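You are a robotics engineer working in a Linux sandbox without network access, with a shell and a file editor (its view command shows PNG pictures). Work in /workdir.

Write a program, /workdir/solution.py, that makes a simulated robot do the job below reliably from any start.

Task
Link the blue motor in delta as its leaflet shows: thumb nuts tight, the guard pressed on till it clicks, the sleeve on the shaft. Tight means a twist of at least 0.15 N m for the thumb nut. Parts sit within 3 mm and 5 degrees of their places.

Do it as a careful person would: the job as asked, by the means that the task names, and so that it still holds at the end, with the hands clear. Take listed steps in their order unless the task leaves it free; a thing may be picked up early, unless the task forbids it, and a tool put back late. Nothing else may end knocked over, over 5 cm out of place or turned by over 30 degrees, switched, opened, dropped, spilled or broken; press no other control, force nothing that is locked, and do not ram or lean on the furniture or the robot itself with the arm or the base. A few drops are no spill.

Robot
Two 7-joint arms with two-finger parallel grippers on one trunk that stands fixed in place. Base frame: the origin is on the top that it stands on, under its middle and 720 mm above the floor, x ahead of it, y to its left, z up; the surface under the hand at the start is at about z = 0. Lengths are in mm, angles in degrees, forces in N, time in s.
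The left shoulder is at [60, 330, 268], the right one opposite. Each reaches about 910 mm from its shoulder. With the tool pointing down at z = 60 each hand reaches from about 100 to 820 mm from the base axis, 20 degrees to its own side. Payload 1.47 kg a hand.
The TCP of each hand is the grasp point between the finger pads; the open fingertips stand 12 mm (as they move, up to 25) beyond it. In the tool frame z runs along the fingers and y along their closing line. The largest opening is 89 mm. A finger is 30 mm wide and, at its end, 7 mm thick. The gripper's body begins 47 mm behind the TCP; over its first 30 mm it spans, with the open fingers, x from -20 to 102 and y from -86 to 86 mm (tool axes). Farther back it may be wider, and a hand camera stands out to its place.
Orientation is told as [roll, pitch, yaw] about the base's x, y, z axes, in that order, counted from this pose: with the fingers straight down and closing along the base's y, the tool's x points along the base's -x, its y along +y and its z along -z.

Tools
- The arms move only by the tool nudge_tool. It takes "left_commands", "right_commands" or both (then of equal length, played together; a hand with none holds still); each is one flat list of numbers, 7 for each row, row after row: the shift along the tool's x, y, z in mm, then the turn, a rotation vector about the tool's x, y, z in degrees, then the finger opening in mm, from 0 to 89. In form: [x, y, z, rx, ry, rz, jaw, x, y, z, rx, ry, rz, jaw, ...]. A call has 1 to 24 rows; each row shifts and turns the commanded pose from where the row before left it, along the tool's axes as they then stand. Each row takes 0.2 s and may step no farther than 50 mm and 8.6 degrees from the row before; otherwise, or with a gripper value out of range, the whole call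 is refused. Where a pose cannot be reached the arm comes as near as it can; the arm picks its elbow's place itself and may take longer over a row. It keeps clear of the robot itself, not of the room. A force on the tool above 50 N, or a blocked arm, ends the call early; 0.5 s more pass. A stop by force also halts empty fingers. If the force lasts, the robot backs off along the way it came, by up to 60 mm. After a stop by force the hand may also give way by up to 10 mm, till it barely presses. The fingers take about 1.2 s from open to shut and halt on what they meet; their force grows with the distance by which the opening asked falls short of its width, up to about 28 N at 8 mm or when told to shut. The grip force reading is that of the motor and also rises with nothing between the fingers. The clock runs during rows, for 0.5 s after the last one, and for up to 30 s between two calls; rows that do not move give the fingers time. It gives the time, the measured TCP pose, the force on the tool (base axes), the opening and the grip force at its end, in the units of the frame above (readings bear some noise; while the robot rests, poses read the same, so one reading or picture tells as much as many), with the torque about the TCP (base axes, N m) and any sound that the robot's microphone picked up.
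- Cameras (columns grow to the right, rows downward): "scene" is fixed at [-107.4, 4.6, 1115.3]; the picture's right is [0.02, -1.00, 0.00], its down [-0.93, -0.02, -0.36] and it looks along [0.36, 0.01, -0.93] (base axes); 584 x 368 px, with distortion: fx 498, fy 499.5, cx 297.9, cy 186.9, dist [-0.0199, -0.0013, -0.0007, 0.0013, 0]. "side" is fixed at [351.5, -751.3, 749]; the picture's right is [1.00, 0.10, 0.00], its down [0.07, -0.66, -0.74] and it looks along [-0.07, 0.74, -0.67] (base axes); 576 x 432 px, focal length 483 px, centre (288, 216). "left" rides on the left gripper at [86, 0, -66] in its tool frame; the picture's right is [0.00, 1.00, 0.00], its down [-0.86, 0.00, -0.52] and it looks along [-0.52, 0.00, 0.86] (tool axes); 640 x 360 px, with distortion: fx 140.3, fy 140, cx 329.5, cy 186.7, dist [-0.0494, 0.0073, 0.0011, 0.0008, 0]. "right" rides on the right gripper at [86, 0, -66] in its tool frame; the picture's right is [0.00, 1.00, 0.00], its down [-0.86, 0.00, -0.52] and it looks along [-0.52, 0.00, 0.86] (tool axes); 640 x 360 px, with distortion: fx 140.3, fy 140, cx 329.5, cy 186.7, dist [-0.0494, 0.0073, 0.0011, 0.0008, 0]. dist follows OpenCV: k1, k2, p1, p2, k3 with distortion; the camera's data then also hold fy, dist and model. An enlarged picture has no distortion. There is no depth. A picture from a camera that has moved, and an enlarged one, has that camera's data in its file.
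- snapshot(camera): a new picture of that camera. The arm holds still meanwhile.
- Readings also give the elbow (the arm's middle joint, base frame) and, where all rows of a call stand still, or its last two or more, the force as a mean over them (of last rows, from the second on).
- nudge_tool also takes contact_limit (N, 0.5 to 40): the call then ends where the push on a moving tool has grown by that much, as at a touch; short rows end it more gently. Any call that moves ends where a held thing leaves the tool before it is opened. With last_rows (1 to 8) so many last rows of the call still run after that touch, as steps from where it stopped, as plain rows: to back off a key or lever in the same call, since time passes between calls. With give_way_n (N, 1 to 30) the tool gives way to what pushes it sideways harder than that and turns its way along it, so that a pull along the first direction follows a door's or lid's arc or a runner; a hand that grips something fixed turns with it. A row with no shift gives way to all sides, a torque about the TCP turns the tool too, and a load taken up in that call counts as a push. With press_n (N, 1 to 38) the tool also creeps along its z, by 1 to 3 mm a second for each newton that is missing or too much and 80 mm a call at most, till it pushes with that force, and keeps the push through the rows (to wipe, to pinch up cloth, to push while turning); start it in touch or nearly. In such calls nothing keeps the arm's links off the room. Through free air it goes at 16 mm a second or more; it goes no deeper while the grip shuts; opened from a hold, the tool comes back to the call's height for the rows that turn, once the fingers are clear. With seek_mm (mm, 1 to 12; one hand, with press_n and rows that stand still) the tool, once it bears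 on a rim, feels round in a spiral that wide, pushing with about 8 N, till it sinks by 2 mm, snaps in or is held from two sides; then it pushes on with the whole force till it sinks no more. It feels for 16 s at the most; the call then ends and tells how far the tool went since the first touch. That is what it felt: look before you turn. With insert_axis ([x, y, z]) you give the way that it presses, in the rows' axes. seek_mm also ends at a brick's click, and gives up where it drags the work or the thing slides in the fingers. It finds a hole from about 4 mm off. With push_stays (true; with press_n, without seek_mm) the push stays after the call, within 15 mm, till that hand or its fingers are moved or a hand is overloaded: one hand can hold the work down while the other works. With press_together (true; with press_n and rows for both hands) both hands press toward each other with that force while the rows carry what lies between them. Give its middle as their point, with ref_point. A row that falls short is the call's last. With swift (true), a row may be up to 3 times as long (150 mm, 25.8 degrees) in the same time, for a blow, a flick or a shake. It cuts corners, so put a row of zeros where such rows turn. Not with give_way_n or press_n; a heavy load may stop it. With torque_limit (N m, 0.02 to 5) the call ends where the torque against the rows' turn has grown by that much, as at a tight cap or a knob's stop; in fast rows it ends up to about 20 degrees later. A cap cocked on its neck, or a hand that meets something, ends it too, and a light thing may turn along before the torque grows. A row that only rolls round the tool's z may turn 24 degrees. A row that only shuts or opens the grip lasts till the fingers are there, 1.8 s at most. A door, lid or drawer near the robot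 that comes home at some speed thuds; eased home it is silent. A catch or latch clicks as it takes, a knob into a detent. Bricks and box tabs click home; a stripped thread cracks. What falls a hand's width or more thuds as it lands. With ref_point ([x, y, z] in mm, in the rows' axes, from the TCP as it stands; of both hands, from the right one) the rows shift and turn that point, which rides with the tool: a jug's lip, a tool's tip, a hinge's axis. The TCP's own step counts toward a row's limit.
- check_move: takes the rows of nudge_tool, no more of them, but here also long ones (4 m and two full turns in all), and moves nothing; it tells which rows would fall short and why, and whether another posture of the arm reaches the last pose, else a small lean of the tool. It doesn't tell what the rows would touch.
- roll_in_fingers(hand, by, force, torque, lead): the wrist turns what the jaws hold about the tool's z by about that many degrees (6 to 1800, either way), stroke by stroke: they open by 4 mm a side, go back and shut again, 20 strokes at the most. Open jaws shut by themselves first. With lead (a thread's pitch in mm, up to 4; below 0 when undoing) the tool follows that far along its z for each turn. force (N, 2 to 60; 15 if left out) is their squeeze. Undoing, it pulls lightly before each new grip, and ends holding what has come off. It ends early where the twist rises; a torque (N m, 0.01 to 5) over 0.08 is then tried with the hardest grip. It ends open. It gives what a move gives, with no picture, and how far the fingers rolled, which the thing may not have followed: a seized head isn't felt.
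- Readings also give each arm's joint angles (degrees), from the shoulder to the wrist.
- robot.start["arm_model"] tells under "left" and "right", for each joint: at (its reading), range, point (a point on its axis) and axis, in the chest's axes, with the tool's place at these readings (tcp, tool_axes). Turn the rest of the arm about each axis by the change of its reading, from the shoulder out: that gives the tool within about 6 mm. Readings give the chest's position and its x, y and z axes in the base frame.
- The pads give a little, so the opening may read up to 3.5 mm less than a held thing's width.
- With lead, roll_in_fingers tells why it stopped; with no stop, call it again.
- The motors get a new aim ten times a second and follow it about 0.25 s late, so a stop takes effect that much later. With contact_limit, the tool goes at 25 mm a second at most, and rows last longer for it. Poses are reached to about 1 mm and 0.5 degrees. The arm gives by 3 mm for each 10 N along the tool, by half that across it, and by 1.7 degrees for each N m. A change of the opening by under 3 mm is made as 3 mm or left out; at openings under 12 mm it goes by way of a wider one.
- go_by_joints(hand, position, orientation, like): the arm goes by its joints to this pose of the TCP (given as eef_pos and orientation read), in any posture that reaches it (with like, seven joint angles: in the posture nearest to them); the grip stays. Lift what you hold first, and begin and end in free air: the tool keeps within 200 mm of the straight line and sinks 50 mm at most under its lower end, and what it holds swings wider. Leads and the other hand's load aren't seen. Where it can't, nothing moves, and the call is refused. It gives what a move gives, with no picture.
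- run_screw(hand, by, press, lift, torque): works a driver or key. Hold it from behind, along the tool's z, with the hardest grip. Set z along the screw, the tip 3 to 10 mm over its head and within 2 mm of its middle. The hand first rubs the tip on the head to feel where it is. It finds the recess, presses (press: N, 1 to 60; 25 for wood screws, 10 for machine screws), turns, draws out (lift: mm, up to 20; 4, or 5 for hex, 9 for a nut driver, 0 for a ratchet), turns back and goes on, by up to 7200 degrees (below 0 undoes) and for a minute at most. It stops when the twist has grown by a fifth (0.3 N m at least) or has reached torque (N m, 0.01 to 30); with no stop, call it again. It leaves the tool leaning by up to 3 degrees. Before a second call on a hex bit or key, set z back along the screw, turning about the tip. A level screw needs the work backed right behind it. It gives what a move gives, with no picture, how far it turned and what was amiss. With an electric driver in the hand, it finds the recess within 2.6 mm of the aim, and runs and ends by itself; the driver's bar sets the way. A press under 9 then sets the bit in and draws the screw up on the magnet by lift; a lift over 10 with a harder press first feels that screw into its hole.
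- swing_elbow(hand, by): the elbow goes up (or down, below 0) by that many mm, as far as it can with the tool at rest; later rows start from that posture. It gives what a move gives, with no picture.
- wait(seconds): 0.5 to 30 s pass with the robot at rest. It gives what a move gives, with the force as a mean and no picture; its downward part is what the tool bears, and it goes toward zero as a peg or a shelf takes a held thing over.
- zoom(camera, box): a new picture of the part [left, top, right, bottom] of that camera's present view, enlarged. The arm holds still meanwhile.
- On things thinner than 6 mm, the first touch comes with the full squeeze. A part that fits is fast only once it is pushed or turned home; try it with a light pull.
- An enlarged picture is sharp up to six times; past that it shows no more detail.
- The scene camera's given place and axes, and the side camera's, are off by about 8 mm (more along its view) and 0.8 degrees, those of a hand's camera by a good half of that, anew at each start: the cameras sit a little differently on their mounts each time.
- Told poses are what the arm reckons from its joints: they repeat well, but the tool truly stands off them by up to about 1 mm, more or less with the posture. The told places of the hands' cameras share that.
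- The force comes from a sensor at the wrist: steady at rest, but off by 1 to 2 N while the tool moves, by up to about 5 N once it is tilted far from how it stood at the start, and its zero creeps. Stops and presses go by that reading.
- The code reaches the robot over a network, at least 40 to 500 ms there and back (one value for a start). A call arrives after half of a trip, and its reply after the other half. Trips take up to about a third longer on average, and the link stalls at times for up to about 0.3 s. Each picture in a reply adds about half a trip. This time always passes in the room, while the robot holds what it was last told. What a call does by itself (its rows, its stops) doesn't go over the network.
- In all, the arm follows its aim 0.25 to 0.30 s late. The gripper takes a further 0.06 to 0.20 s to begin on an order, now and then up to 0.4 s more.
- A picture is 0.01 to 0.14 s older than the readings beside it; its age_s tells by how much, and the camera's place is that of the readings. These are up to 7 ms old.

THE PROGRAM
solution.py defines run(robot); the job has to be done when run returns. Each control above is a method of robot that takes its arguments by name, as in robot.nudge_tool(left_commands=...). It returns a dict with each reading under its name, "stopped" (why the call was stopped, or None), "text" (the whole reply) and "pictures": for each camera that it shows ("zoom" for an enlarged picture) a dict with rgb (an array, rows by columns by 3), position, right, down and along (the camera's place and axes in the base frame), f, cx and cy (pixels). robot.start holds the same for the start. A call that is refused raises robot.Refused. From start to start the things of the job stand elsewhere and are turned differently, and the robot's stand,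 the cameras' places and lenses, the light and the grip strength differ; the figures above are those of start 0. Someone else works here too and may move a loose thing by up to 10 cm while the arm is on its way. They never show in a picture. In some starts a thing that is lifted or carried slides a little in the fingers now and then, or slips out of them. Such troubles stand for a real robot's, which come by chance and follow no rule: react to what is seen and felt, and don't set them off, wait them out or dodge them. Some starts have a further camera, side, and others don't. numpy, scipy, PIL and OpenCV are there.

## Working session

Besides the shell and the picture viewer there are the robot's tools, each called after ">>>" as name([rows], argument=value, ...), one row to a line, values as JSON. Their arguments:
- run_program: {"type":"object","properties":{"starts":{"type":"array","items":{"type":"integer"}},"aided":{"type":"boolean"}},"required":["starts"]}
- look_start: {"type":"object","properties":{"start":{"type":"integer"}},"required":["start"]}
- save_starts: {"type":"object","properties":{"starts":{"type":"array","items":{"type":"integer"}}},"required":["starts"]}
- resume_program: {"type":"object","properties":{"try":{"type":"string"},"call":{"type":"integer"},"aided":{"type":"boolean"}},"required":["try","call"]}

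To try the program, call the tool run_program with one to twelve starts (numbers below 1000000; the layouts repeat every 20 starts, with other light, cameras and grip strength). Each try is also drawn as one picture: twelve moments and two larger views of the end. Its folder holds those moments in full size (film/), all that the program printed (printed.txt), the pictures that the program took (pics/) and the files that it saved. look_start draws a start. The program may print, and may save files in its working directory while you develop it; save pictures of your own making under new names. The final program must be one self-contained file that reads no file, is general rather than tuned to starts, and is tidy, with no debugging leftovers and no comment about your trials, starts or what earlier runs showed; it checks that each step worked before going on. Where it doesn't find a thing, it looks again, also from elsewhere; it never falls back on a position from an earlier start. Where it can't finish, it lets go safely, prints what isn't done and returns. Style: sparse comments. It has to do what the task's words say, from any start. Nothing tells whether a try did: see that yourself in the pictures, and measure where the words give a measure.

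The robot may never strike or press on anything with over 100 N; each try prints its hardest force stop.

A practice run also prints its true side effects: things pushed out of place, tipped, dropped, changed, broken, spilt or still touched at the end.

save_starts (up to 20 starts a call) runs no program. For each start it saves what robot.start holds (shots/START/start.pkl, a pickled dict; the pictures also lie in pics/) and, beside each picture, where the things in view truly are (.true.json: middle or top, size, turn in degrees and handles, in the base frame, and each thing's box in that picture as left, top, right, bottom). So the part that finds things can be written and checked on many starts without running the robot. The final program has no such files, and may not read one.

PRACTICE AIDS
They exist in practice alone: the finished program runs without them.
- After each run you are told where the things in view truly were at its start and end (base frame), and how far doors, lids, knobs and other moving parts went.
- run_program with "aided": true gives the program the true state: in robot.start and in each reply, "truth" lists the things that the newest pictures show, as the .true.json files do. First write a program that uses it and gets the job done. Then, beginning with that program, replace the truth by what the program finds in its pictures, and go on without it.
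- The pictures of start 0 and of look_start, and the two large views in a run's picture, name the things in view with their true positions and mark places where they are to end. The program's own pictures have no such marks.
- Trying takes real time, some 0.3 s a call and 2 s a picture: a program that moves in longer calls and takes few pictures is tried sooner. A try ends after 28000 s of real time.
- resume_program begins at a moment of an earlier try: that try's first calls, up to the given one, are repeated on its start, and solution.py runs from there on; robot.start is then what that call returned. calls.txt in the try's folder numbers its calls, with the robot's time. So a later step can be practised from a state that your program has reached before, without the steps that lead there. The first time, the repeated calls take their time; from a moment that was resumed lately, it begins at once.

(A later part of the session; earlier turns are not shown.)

View /workdir/runs/015_start0/film/10_1039s.png

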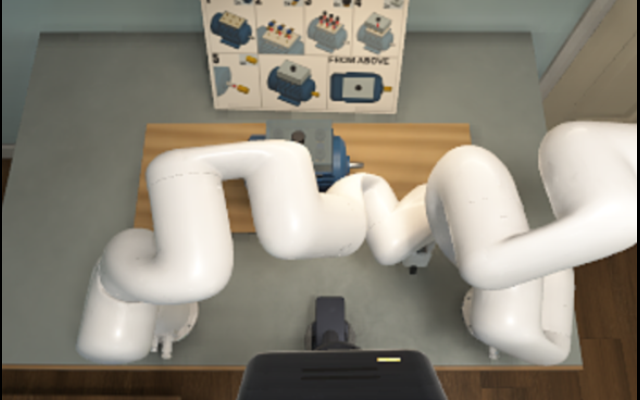

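```bash
cd /workdir && awk '/======== shaft sleeve/{c++} c>=1 && c<=6' runs/015_start1/log.txt | cut -c1-250 | grep -v "check"
```

```text
attempt ======== shaft sleeve t=962.3 real=1427 cpu=66
  #669 t=967.0 l n=14 [295.2, -269.4, 101.8] [0.4, 0.2, 89.2] F [-0.1, 0.1, -0.3] Tz 0.01 o 32.3 q7 -34.8  
examine -> #670 sleeve [ 296.2 -261.    19.9] tilt 90 x91 merit 0.94
  #672 t=968.6 l n=1 [295.8, -267.8, 101.6] [0.0, 0.0, 89.2] F [-0.1, 0.5, -0.5] Tz 0.01 o 32.3 q7 -34.6  
pick left sleeve hold 0 [ 296.1 -267.7   41.4] z[ 0. -0. -1.] x-90.9
  #673 t=971.1 l n=5 [296.2, -267.5, 55.5] [0.0, 0.0, 89.2] F [0.1, -0.1, -0.2] Tz 0.01 o 32.3 q7 -35.2 {'contact_limit': 6} 
  #674 t=972.6 l n=5 [295.3, -267.7, 41.1] [0.0, 0.0, 89.2] F [-0.2, 0.3, -0.3] Tz 0.02 o 31.9 q7 -36.0 {'contact_limit': 6} 
  #675 t=973.8 l n=1 [296.0, -267.9, 42.5] [0.0, 0.0, 89.2] F [-0.6, 0.7, 1.9] Tz 0.03 o 22.1 q7 -36.0  
  #676 t=975.2 l n=4 [295.8, -267.3, 101.4] [0.0, -0.1, 89.2] F [0.0, 0.3, -0.5] Tz 0.0 o 22.1 q7 -34.4  
sight_held [-23.1  -0.   21.2] z[1. 0. 0.] x-0.0
sight_held -> #677 True [-21.9  -0.   21.3] z[1.   0.   0.01] x0.6 0.91
pick -> True
  #679 t=977.6 l n=8 [350.7, -149.9, 130.8] [0.1, 0.5, 89.1] F [0.2, 0.1, -0.1] Tz 0.0 o 22.1 q7 -44.7  
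  #680 t=979.5 l n=1 [349.7, -150.1, 97.0] [0.3, 0.4, 89.1] F [-0.1, 0.2, -0.2] Tz 0.0 o 22.1 q7 -45.9 {'contact_limit': 8} 
sight_held [-21.9  -0.   21.3] z[1.   0.   0.01] x0.6
sight_held -> #681 True [-22.1  -0.1  21.1] z[1.   0.   0.02] x0.1 0.86
sight_shaft -> #682 [355.   14.6 155. ] z[-0.  0.  1.] x-1.1 0.81
line_up -> False
put_down 
  #684 t=983.5 l n=10 [160.9, -159.9, 92.7] [-0.1, 1.0, 89.8] F [0.4, 0.0, -0.2] Tz 0.01 o 22.1 q7 -20.9  
  #685 t=986.1 l n=6 [159.5, -160.0, 41.9] [-0.1, 1.0, 89.7] F [-0.1, 0.3, -0.3] Tz 0.01 o 22.1 q7 -24.8 {'contact_limit': 6} 
  #686 t=988.3 l n=6 [159.8, -159.9, 32.6] [-0.1, 0.9, 89.7] F [0.1, 0.3, 0.3] Tz 0.01 o 22.1 q7 -25.4 {'contact_limit': 4} {'stopped': 'stopped in row 6 (left hand): the force on the tool changed by as much as was asked; the commanded pose now li'}
  #687 t=989.3 l n=1 [159.8, -159.9, 32.5] [-0.1, 0.9, 89.7] F [0.1, 0.1, -0.2] Tz 0.0 o 31.9 q7 -25.4  
  #688 t=990.5 l n=3 [159.6, -160.2, 92.4] [-0.1, 1.2, 90.2] F [-0.1, 0.3, -0.3] Tz 0.01 o 31.9 q7 -20.3  
put_down -> [ 160.1 -138.7   10.5] z[-0. -1. -0.] x-91.6
attempt -> False
attempt ======== shaft sleeve t=990.5 real=1460 cpu=68
  #690 t=991.4 l n=1 [160.2, -161.0, 92.2] [0.3, 0.2, 89.8] F [0.1, 0.3, -0.1] Tz 0.0 o 31.9 q7 -21.1  
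examine -> #691 sleeve [ 158.  -153.8   10.5] tilt 90 x-67 merit 0.90
  #693 t=993.1 l n=1 [158.1, -160.8, 92.0] [0.0, 0.1, 89.1] F [-0.1, 0.2, -0.6] Tz 0.01 o 31.9 q7 -21.1  
pick left sleeve hold 0 [ 157.8 -160.4   32. ] z[-0.  0. -1.] x-91.2
  #694 t=995.5 l n=5 [158.3, -160.8, 46.4] [0.1, 0.1, 89.0] F [0.0, 0.0, -0.3] Tz 0.01 o 31.9 q7 -23.8 {'contact_limit': 6} 
  #695 t=997.1 l n=5 [158.2, -160.8, 32.2] [0.1, 0.1, 89.1] F [0.0, 0.2, -0.3] Tz 0.0 o 31.9 q7 -25.7 {'contact_limit': 6} 
  #696 t=998.5 l n=1 [158.3, -160.7, 32.1] [0.1, 0.1, 88.6] F [0.0, 0.4, -0.3] Tz 0.01 o 21.6 q7 -26.1  
  #697 t=999.9 l n=4 [157.3, -160.5, 92.1] [0.0, 0.1, 88.6] F [0.0, -0.2, -0.6] Tz 0.0 o 21.6 q7 -21.5  
sight_held [-23.4   0.   21.6] z[ 1. -0.  0.] x-0.0
sight_held -> #698 True [-22.6  -0.1  21.5] z[1.   0.   0.02] x0.5 0.91
pick -> True
line_up -> False
put_down 
  #700 t=1002.0 l n=1 [159.6, -160.7, 92.0] [-0.3, 1.1, 89.8] F [0.2, 0.1, -0.6] Tz 0.0 o 21.6 q7 -20.4  
  #701 t=1004.6 l n=5 [160.0, -160.7, 42.6] [-0.3, 1.1, 90.1] F [0.1, -0.1, -0.1] Tz 0.01 o 21.6 q7 -24.2 {'contact_limit': 6} 
  #702 t=1006.8 l n=6 [159.9, -160.8, 32.3] [-0.3, 1.0, 90.2] F [0.1, 0.2, 0.0] Tz 0.01 o 21.6 q7 -24.6 {'contact_limit': 4} {'stopped': 'stopped in row 6 (left hand): the force on the tool changed by as much as was asked; the commanded pose now li'}
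  #703 t=1008.0 l n=1 [159.8, -160.7, 32.2] [-0.3, 1.0, 90.2] F [-0.1, -0.1, -0.4] Tz 0.01 o 31.9 q7 -24.6  
  #704 t=1009.4 l n=4 [161.0, -160.2, 92.0] [0.3, 1.0, 89.8] F [-0.2, 0.2, -0.4] Tz 0.01 o 31.9 q7 -21.4  
put_down -> [ 160.1 -138.7   10.5] z[-0. -1. -0.] x-88.8
attempt -> False
attempt ======== shaft sleeve t=1009.4 real=1482 cpu=70
  #706 t=1010.3 l n=1 [160.2, -162.3, 92.5] [0.3, -0.1, 89.8] F [-0.2, 0.1, -0.5] Tz 0.02 o 31.9 q7 -20.9  
examine -> #707 sleeve [ 160.2 -154.9   10.5] tilt 90 x161 merit 0.90
  #709 t=1011.7 l n=1 [160.1, -162.1, 92.2] [0.3, -0.1, 89.0] F [0.0, 0.0, -0.6] Tz 0.0 o 31.9 q7 -21.6  
pick left sleeve hold 0 [ 160.1 -161.6   32. ] z[ 0. -0. -1.] x-90.9
  #710 t=1014.1 l n=5 [160.8, -161.3, 45.7] [0.3, -0.2, 89.0] F [-0.3, 0.1, -0.4] Tz 0.0 o 31.9 q7 -24.2 {'contact_limit': 6} 
  #711 t=1015.7 l n=5 [160.1, -161.6, 32.1] [-0.2, -0.4, 89.0] F [0.2, 0.3, -0.2] Tz 0.0 o 31.9 q7 -25.1 {'contact_limit': 6} 
  #712 t=1016.9 l n=1 [160.3, -161.7, 32.1] [-0.3, -0.1, 89.0] F [-0.1, 0.2, -0.4] Tz 0.0 o 21.6 q7 -25.0  
  #713 t=1018.2 l n=4 [160.4, -161.5, 91.8] [-0.3, -0.1, 89.1] F [0.1, 0.1, -0.7] Tz 0.01 o 21.6 q7 -20.9  
sight_held [-22.9   0.   21.7] z[ 1.   -0.   -0.01] x-180.0
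sight_held -> #714 True [-22.5  -0.1  21.5] z[ 1.  0. -0.] x168.2 0.91
pick -> True
  #716 t=1021.0 l n=9 [352.4, -147.2, 129.1] [-0.2, 0.1, 89.4] F [-0.1, -0.1, -0.5] Tz 0.0 o 21.6 q7 -44.1  
  #717 t=1023.0 l n=1 [351.2, -146.9, 96.9] [-0.2, 0.1, 89.3] F [-0.2, 0.3, -0.4] Tz 0.0 o 21.6 q7 -45.1 {'contact_limit': 8} 
sight_held [-22.5  -0.1  21.5] z[ 1.  0. -0.] x168.2
sight_held -> #718 True [-22.8  -0.1  21.6] z[1.   0.   0.01] x-0.3 0.85
sight_shaft -> #719 [354.9  14.6 155. ] z[-0.  0.  1.] x-1.1 0.7
  #721 t=1024.1 l n=1 [351.7, -148.0, 98.2] [0.1, 0.8, 88.9] F [-0.2, 0.0, -0.7] Tz 0.01 o 21.6 q7 -46.1  
line_up -> [ 352.5 -109.4   98. ] z[-0.   -0.01 -1.  ] x-90.8
  #722 t=1027.2 l n=17 [352.1, -122.7, 98.4] [0.1, 0.7, 88.9] F [-0.5, 0.3, 0.2] Tz 0.02 o 21.6 q7 -47.6 {'contact_limit': 5} {'stopped': 'stopped in row 13 (left hand): the force on the tool changed by as much as was asked; the commanded pose now l'
  #723 t=1030.8 l n=15 [351.5, -113.1, 98.6] [-0.1, 1.5, 88.7] F [1.2, -11.4, -2.7] Tz 0.05 o 21.6 q7 -48.3 {'press_n': 12} 
  #724 t=1034.4 l n=15 [350.2, -98.2, 98.5] [0.1, 1.6, 88.7] F [-1.1, -13.4, -2.5] Tz 0.03 o 21.6 q7 -48.7 {'press_n': 22} 
  #725 t=1035.8 l n=4 [354.1, -142.2, 95.6] [0.1, 0.2, 89.4] F [-0.2, 0.1, -0.5] Tz 0.0 o 21.6 q7 -45.7  
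insert -> WARN off [  1.6  -32.82  -2.37] load [0. 0. 0.]
  #727 t=1036.6 l n=1 [352.1, -148.3, 98.3] [-0.2, 0.7, 89.3] F [0.1, 0.3, -0.4] Tz 0.0 o 21.6 q7 -45.3  
sight_held [-22.8  -0.1  21.6] z[1.   0.   0.01] x-0.3
sight_held -> #728 True [-22.7  -0.1  20.1] z[1.   0.01 0.06] x-0.2 0.89
sight_shaft -> #729 [353.4  14.6 155. ] z[-0.  0.  1.] x-1.1 0.56
line_up -> False
put_down 
  #731 t=1040.8 l n=12 [160.3, -158.3, 92.4] [0.1, 3.5, 89.9] F [-0.2, 0.2, -0.2] Tz 0.01 o 21.6 q7 -21.4  
  #732 t=1043.6 l n=6 [159.7, -160.6, 41.9] [0.1, 3.4, 89.8] F [-0.3, 0.0, -0.3] Tz 0.01 o 21.6 q7 -24.9 {'contact_limit': 6} 
  #733 t=1045.4 l n=6 [159.7, -160.4, 32.3] [0.1, 3.4, 89.9] F [-0.2, 0.7, 2.0] Tz 0.01 o 21.6 q7 -25.5 {'contact_limit': 4} 
  #734 t=1046.4 l n=1 [159.9, -160.6, 31.5] [0.1, 3.4, 89.9] F [-0.2, 0.2, -0.4] Tz 0.0 o 31.9 q7 -25.6  
  #735 t=1047.8 l n=4 [159.6, -157.5, 91.6] [0.0, 3.5, 90.3] F [0.0, 0.0, -0.6] Tz 0.01 o 31.9 q7 -20.9  
put_down -> [ 160.1 -138.7   10.5] z[-0.01 -1.   -0.  ] x-87.3
attempt -> False
attempt ======== shaft sleeve t=1047.8 real=1548 cpu=72
  #737 t=1048.7 l n=1 [159.6, -162.0, 93.1] [0.1, 0.1, 89.8] F [0.0, -0.2, -0.2] Tz 0.01 o 31.9 q7 -20.5  
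examine -> #738 sleeve [ 160.3 -154.5   10.5] tilt 90 x125 merit 0.90
  #740 t=1050.0 l n=1 [160.1, -161.6, 91.6] [-0.1, 0.0, 89.1] F [0.0, 0.0, -0.7] Tz 0.01 o 31.9 q7 -21.0  
pick left sleeve hold 0 [ 160.2 -161.1   32. ] z[ 0. -0. -1.] x-90.9
  #741 t=1052.5 l n=5 [160.7, -161.1, 46.5] [-0.1, 0.0, 89.1] F [0.1, 0.3, -0.6] Tz 0.01 o 31.9 q7 -23.6 {'contact_limit': 6} 
  #742 t=1054.0 l n=5 [160.2, -161.2, 31.9] [-0.1, 0.0, 89.1] F [0.0, 0.3, -0.4] Tz 0.0 o 31.9 q7 -24.4 {'contact_limit': 6} 
  #743 t=1055.4 l n=1 [160.2, -161.3, 31.9] [-0.1, 0.0, 89.1] F [0.0, 0.2, 0.1] Tz 0.01 o 21.6 q7 -24.4  
  #744 t=1056.8 l n=4 [160.0, -160.4, 92.2] [-0.1, -0.1, 89.1] F [-0.2, 0.0, -0.9] Tz 0.0 o 21.6 q7 -21.2  
sight_held [-23.1   0.   21.4] z[ 1. -0. -0.] x-180.0
sight_held -> #745 True [-22.6  -0.2  21.3] z[1.   0.01 0.  ] x-0.3 0.9
pick -> True
  #747 t=1059.5 l n=9 [351.3, -147.0, 129.7] [0.0, 0.1, 89.2] F [0.1, 0.2, -0.7] Tz 0.01 o 21.6 q7 -44.3  
  #748 t=1061.4 l n=1 [349.8, -147.5, 97.2] [0.0, 0.1, 89.2] F [0.1, -0.1, -0.5] Tz 0.01 o 21.6 q7 -45.3 {'contact_limit': 8} 
sight_held [-22.6  -0.2  21.3] z[1.   0.01 0.  ] x-0.3
sight_held -> #749 True [-22.4  -0.2  20.9] z[1.   0.01 0.02] x-0.4 0.89
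sight_shaft -> #750 [353.6  14.6 155. ] z[-0.  0.  1.] x-1.1 0.53
line_up -> False
put_down 
  #752 t=1065.3 l n=10 [160.4, -160.3, 91.9] [-0.1, 1.1, 89.9] F [-0.2, 0.3, -0.5] Tz 0.02 o 21.6 q7 -20.7  
  #753 t=1067.9 l n=6 [159.6, -160.6, 42.3] [-0.1, 1.1, 89.9] F [-0.1, 0.1, -0.4] Tz 0.01 o 21.6 q7 -23.7 {'contact_limit': 6} 
  #754 t=1070.0 l n=6 [159.9, -160.3, 32.3] [-0.1, 1.0, 89.9] F [-0.1, 0.4, 0.2] Tz 0.01 o 21.6 q7 -24.2 {'contact_limit': 4} {'stopped': 'stopped in row 6 (left hand): the force on the tool changed by as much as was asked; the commanded pose now li'
  #755 t=1071.1 l n=1 [159.9, -160.3, 32.2] [-0.1, 1.0, 89.9] F [0.1, 0.2, -0.4] Tz 0.0 o 31.9 q7 -24.2  
  #756 t=1072.3 l n=3 [160.2, -160.2, 92.2] [-0.1, 1.1, 89.9] F [-0.3, 0.2, -0.8] Tz 0.01 o 31.9 q7 -19.9  
put_down -> [ 160.1 -138.7   10.5] z[-0.01 -1.    0.  ] x90.3
attempt -> False
attempt ======== shaft sleeve t=1072.3 real=1580 cpu=74
  #758 t=1073.2 l n=1 [159.6, -162.3, 92.2] [-0.1, -0.3, 89.9] F [-0.1, 0.2, -0.8] Tz 0.01 o 31.9 q7 -19.5  
examine -> #759 sleeve [ 160.1 -154.2   10.5] tilt 90 x-96 merit 0.90
  #761 t=1074.8 l n=1 [159.7, -160.8, 91.9] [-0.1, 0.2, 88.3] F [0.3, 0.3, -0.5] Tz -0.01 o 31.9 q7 -21.2  
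pick left sleeve hold 0 [ 160.  -160.8   32. ] z[-0.  0. -1.] x-91.6
  #762 t=1077.2 l n=5 [159.8, -161.2, 46.1] [-0.1, 0.2, 88.3] F [0.3, 0.2, -0.2] Tz 0.01 o 31.9 q7 -23.6 {'contact_limit': 6} 
  #763 t=1078.8 l n=5 [159.6, -161.6, 32.3] [0.2, -0.1, 88.3] F [0.0, 0.4, -0.4] Tz 0.02 o 31.9 q7 -25.4 {'contact_limit': 6} 
  #764 t=1080.1 l n=1 [159.6, -161.4, 32.0] [0.2, -0.2, 88.6] F [-0.1, 0.5, -0.3] Tz 0.01 o 21.6 q7 -25.2  
  #765 t=1081.5 l n=4 [159.6, -160.8, 92.4] [0.1, 0.0, 88.6] F [-0.1, -0.1, -0.5] Tz 0.01 o 21.6 q7 -21.1  
sight_held [-23.8   0.   21.8] z[ 1. -0. -0.] x180.0
sight_held -> #766 True [-23.4  -0.1  21.3] z[1. 0. 0.] x-5.5 0.92
pick -> True
  #768 t=1084.9 l n=9 [350.0, -149.2, 129.7] [-0.1, 0.3, 89.2] F [-0.1, 0.3, -0.6] Tz 0.0 o 21.6 q7 -43.4  
  #769 t=1086.9 l n=1 [350.3, -148.4, 97.2] [0.0, 0.1, 89.2] F [-0.1, 0.5, -0.4] Tz 0.0 o 21.6 q7 -44.6 {'contact_limit': 8} 
sight_held [-23.4  -0.1  21.3] z[1. 0. 0.] x-5.5
sight_held -> #770 True [-23.3  -0.1  21. ] z[1.   0.01 0.02] x-0.1 0.88
sight_shaft -> #771 [353.6  14.6 155. ] z[-0.  0.  1.] x-1.1 0.55
  #773 t=1088.1 l n=1 [350.6, -148.1, 97.3] [0.2, 0.8, 89.2] F [-0.1, -0.1, -0.5] Tz 0.01 o 21.6 q7 -45.2  
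line_up -> [ 351.1 -109.9   97.4] z[-0.   -0.02 -1.  ] x-90.8
  #774 t=1092.0 l n=17 [350.7, -108.1, 98.0] [0.2, 0.8, 89.2] F [-1.1, -1.2, 2.1] Tz 0.04 o 21.6 q7 -47.2 {'contact_limit': 5} 
  #775 t=1095.6 l n=15 [350.5, -99.1, 98.3] [0.0, 1.5, 88.9] F [0.8, -11.7, -1.5] Tz 0.03 o 21.6 q7 -47.9 {'press_n': 12} 
  #776 t=1097.2 l n=4 [351.2, -144.2, 94.6] [0.1, 0.0, 89.6] F [-0.1, 0.4, -0.8] Tz 0.02 o 21.6 q7 -44.6  
insert -> WARN off [  0.06 -34.31  -2.76] load [0. 0. 0.]
  #778 t=1098.1 l n=1 [350.7, -147.8, 98.1] [0.2, 1.2, 89.1] F [-0.1, 0.1, -0.5] Tz 0.01 o 21.6 q7 -45.5  
sight_held [-23.3  -0.1  21. ] z[1.   0.01 0.02] x-0.1
sight_held -> #779 True [-23.5  -0.2  19.8] z[1.   0.01 0.06] x0.0 0.89
sight_shaft -> #780 [353.7  14.6 155. ] z[-0.  0.  1.] x-1.1 0.56
line_up -> False
put_down 
  #782 t=1102.1 l n=10 [159.6, -158.6, 92.0] [0.0, 3.1, 89.9] F [-0.1, 0.2, -0.6] Tz 0.01 o 21.6 q7 -20.7  
  #783 t=1104.7 l n=6 [160.2, -160.6, 41.5] [-0.2, 3.5, 89.9] F [0.3, 0.3, -0.4] Tz 0.01 o 21.6 q7 -24.2 {'contact_limit': 6} 
  #784 t=1106.5 l n=6 [160.4, -160.7, 32.0] [-0.2, 3.5, 89.9] F [-0.3, 0.6, 2.1] Tz 0.02 o 21.6 q7 -24.9 {'contact_limit': 4} 
  #785 t=1107.7 l n=1 [160.4, -160.7, 30.7] [-0.2, 3.5, 89.9] F [0.0, 0.2, -0.3] Tz 0.01 o 31.9 q7 -24.9  
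  #786 t=1109.2 l n=4 [159.8, -159.0, 91.4] [-0.1, 3.2, 89.9] F [-0.1, 0.3, -0.6] Tz 0.01 o 31.9 q7 -20.2  
put_down -> [ 160.1 -138.7   10.5] z[-0.01 -1.   -0.  ] x-72.2
attempt -> False
attempt ======== shaft sleeve t=1109.2 real=1641 cpu=76
  #788 t=1110.9 l n=1 [160.9, -160.4, 91.6] [-0.1, -0.1, 89.4] F [0.1, 0.1, -0.6] Tz 0.0 o 31.9 q7 -19.8  
examine -> #789 sleeve [ 160.9 -154.5   10.5] tilt 90 x-143 merit 0.91
  #791 t=1112.4 l n=1 [160.9, -160.6, 91.6] [-0.1, -0.1, 88.9] F [0.0, 0.2, -0.4] Tz 0.01 o 31.9 q7 -20.3  
pick left sleeve hold 0 [ 160.7 -161.2   32. ] z[-0.  0. -1.] x-91.4
  #792 t=1114.9 l n=5 [161.4, -160.8, 45.0] [0.2, 0.0, 88.6] F [-0.2, 0.2, -0.2] Tz 0.01 o 31.9 q7 -24.1 {'contact_limit': 6} 
  #793 t=1116.5 l n=5 [161.1, -161.1, 32.6] [0.2, 0.0, 88.6] F [0.0, 0.2, -0.4] Tz 0.01 o 31.9 q7 -24.7 {'contact_limit': 6} 
  #794 t=1117.9 l n=1 [161.0, -161.0, 32.5] [0.2, 0.0, 88.6] F [0.0, 0.2, -0.1] Tz 0.01 o 21.6 q7 -24.7  
  #795 t=1119.4 l n=4 [161.2, -160.3, 92.0] [0.1, 0.0, 88.6] F [0.0, 0.3, -0.7] Tz 0.01 o 21.6 q7 -20.8  
sight_held [-22.9  -0.   22.1] z[ 1.  0. -0.] x-180.0
sight_held -> #796 True [-22.3  -0.2  21.8] z[1.   0.01 0.  ] x-0.5 0.91
pick -> True
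  #798 t=1122.2 l n=9 [351.6, -146.0, 128.9] [0.2, 0.1, 89.4] F [-0.2, 0.4, -0.3] Tz 0.02 o 0.0 q7 -43.9  {'stopped': 'stopped in row 9 (left hand): the held thing left the tool; the commanded pose is now the measured one', 'heard': 'thud'}
line_up -> False
look_for_dropped WARN
  #799 t=1124.1 l n=6 [351.1, -145.7, 230.6] [0.0, 0.3, 89.3] F [0.1, 0.1, -0.5] Tz 0.01 o 59.6 q7 -40.0  
examine -> #801 sleeve [ 512.4 -229.2   10.5] tilt 90 x24 merit 0.83
examine -> #801 nut [ 506.3 -238.1   20.5] tilt 180 x1 merit 0.38
examine -> #802 nut [ 497.9 -238.    14.1] tilt 119 x-1 merit 0.40
examine -> #802 guard [ 473.9 -222.9   37. ] tilt 0 x89 merit 0.12
examine -> #803 nut [ 277.4 -260.1   19.3] tilt 90 x171 merit 0.19
examine -> #803 guard [ 286.8 -254.4   37. ] tilt 0 x11 merit 0.04
examine -> #804 nut [ 301.5 -254.8   19.3] tilt 90 x-27 merit 0.20
examine -> #804 guard [ 305.6 -255.1   37. ] tilt 0 x2 merit 0.05
examine -> #805 link [ 489.2 -221.1   14.5] tilt 180 x4 merit 0.16
examine -> #806 nut [ 514.2 -101.5   23.7] tilt 121 x-1 merit 0.22
examine -> #806 guard [ 486.9 -113.    27.6] tilt 0 x138 merit 0.13
examine -> #807 link [ 285.5 -262.    16.4] tilt 90 x-91 merit 0.06
  #809 t=1137.8 l n=9 [333.0, 37.0, 250.5] [0.0, -0.3, 132.9] F [0.0, 0.4, -0.3] Tz 0.01 o 59.6 q7 9.7  
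sight_motor -> #810 True [355.2  22.9 159.2] z[-0.  0.  1.] x-1.9 0.6
examine -> #812 nut [393.9 -21.5 169.5] tilt 90 x-3 merit 0.73
examine -> #812 guard [396.6 -24.3 197.4] tilt 0 x52 merit 0.11
examine -> #813 nut [393.8  31.1 180.3] tilt 90 x-106 merit 0.69
examine -> #813 guard [387.9  17.8 205.8] tilt 0 x88 merit 0.18
examine -> #814 nut [394.1  26.1 180.5] tilt 90 x7 merit 0.71
examine -> #814 guard [394.9  13.  192. ] tilt 0 x-1 merit 0.22
examine -> #815 nut [342.4 -38.2 169.4] tilt 90 x-160 merit 0.29
examine -> #815 guard [356.6 -39.4 187. ] tilt 0 x-2 merit 0.18
examine -> #816 link [341.  -39.9 177.5] tilt 90 x-6 merit 0.58
attempt -> False
```

```bash
cd /workdir && grep -n "stopped" runs/015_start1/log.txt | grep -v "torque against\|as much as was asked" | cut -c1-330; grep -n "sight_motor\|calibrate" runs/015_start1/log.txt | cut -c1-120; awk '/======== shaft sleeve/{c++} c>=1 && c<=1' runs/015_start5/log.txt | cut -c1-250 | awk '/check/{n++; if(n>6) next} {print}'
```

```text
199:  #176 t=222.2 r n=5 [372.0, -30.3, 196.1] [-0.4, -0.3, 165.7] F [0.8, 0.1, 0.6] Tz 0.01 o 20.8 q7 90.9 {'press_n': 8, 'seek_mm': 4} {'stopped': 'stopped in row 5 (right hand): it sank and bears again, or is held from two sides; the commanded pose is now t', 'the right tool went since the first touch': [2.0, -2.5, -5.3]}
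255:  #231 t=318.7 r n=23 [372.4, -29.0, 196.4] [0.1, -0.2, -83.6] F [0.5, 0.1, -0.5] Tz -0.08 o 19.1 q7 -6.6 {'torque_limit': 0.15} {'stopped': 'stopped in row 13 (right hand): the torque grew by the amount asked; the commanded pose is now the measured on'}
340:  #310 t=433.4 r n=22 [332.4, -29.0, 196.8] [-0.1, -0.1, 20.8] F [0.4, -1.6, 0.1] Tz -0.09 o 20.4 q7 -102.8 {'torque_limit': 0.15} {'stopped': 'stopped in row 3 (right hand): the torque grew by the amount asked; the commanded pose is now the measured one'}
426:  #390 t=550.5 r n=21 [372.4, 10.7, 197.1] [0.0, -0.3, -125.8] F [-0.1, 0.1, -0.4] Tz -0.18 o 19.1 q7 21.2 {'torque_limit': 0.15} {'stopped': 'stopped in row 14 (right hand): the torque grew by the amount asked; the commanded pose is now the measured on'}
512:  #470 t=665.7 r n=22 [332.5, 11.0, 198.0] [0.3, -0.1, 13.9] F [0.5, 0.5, -0.6] Tz -0.05 o 19.9 q7 -104.9 {'torque_limit': 0.15} {'stopped': 'stopped in row 3 (right hand): the torque grew by the amount asked; the commanded pose is now the measured one'}
592:  #544 t=782.1 r n=24 [372.2, 51.4, 198.6] [0.1, 0.0, -39.8] F [0.6, 0.3, -0.8] Tz -0.14 o 19.1 q7 -91.1 {'torque_limit': 0.15} {'stopped': 'stopped in row 6 (right hand): the torque grew by the amount asked; the commanded pose is now the measured one'}
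694:  #634 t=919.0 r n=24 [332.9, 51.3, 197.7] [0.1, -0.1, -130.6] F [-0.1, 0.1, -0.8] Tz -0.22 o 19.1 q7 5.8 {'torque_limit': 0.15} {'stopped': 'stopped in row 14 (right hand): the torque grew by the amount asked; the commanded pose is now the measured on'}
897:  #798 t=1122.2 l n=9 [351.6, -146.0, 128.9] [0.2, 0.1, 89.4] F [-0.2, 0.4, -0.3] Tz 0.02 o 0.0 q7 -43.9  {'stopped': 'stopped in row 9 (left hand): the held thing left the tool; the commanded pose is now the measured one', 'heard': 'thud'}
1356:  #1071 t=1464.4 l n=6 [668.7, 386.5, 292.4] [4.2, 1.7, -93.5] F [-0.7, 0.5, -0.1] Tz 0.02 o 88.8 q7 102.0  {'stopped': 'stopped in row 6 (left hand): the force on the tool passed its limit at 78 N (the readings are from after the ', 'stops so far': '1, the hardest at 78 N'}
10:calibrate -> True left [353.4   9.9 155. ] z[0. 0. 1.] x-0.7 mount [2.08 2.17 0.65] white [1.06 1.   0.94]
49:calibrate -> True right [353.1  10.  156.1] z[0. 0. 1.] x0.4 mount [ 3.03 -1.35  1.67] white [1.02 1.   0.97]
92:sight_motor -> #86 True [353.9  10.3 155.2] z[-0.  0.  1.] x-1.1 0.91
119:sight_motor -> #108 True [353.2  10.5 154.9] z[-0.  0.  1.] x-0.7 0.79
148:sight_motor -> #132 True [353.2  10.7 154.6] z[-0.  0.  1.] x-0.2 0.74
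191:sight_motor -> #168 True [351.1  11.5 154.5] z[-0.  0.  1.] x0.3 0.8
195:sight_motor -> #172 True [351.1  11.3 154.7] z[-0.  0.  1.] x0.3 0.78
281:sight_motor -> #252 True [352.4  11.  155.7] z[-0.  0.  1.] x0.2 0.81
368:sight_motor -> #333 True [352.4  10.8 156. ] z[-0.  0.  1.] x0.2 0.75
452:sight_motor -> #411 True [352.7  11.5 156.3] z[-0.  0.  1.] x0.3 0.82
538:sight_motor -> #491 True [352.9  10.9 156.6] z[-0.  0.  1.] x0.4 0.77
639:sight_motor -> #579 True [353.2  11.3 155.9] z[-0.  0.  1.] x0.1 0.76
706:sight_motor -> #645 True [352.9  11.2 155. ] z[-0.  0.  1.] x-1.1 0.84
914:sight_motor -> #810 True [355.2  22.9 159.2] z[-0.  0.  1.] x-1.9 0.6
attempt ======== shaft sleeve t=929.1 real=1300 cpu=59
  #620 check left hand would fall short: row 4, 5, 6 (row 4: the arm is stretched; short by 50.0 mm and 4.0 degrees; no clear posture reaches the last pose from here; it does with the tool turned by [-22.0, 20.0, 4.0] degrees about the base axes)
  #621 check left hand would fall short: row 6 (row 6: the arm would meet the robot's body; short by 10.0 mm and 0.0 degrees; no clear posture reaches the last pose from here; it does with the tool turned by [-11.0, 10.0, 1.0] degrees about the base 
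  #622 check left hand would fall short: row 5, 6 (row 5: the arm would meet the other arm; short by 135.0 mm and 0.0 degrees; no clear posture reaches the last pose from here; it does with the tool turned by [-11.0, 10.0, 0.0] degrees about the base
  #623 check left hand would fall short: row 4, 5, 6 (row 4: the arm is stretched; short by 53.0 mm and 5.0 degrees; no clear posture reaches the last pose from here; it does with the tool turned by [-21.0, 20.0, 6.0] degrees about the base axes)
  #624 check left hand would fall short: row 5, 6 (row 5: the arm would meet the other arm; short by 57.0 mm and 0.0 degrees; no clear posture reaches the last pose from here; it does with the tool turned by [-11.0, 10.0, -2.0] degrees about the base
  #625 check left hand would fall short: row 6, 7 (row 6: the arm would meet the other arm; short by 135.0 mm and 0.0 degrees; no clear posture reaches the last pose from here; it does with the tool turned by [0.0, 15.0, 0.0] degrees about the base a
  #631 t=935.8 l n=18 [147.1, 599.8, 290.5] [0.0, 0.1, -159.7] F [0.1, -0.2, 1.2] Tz 0.0 o 31.8 q7 6.7  
attempt -> False
```

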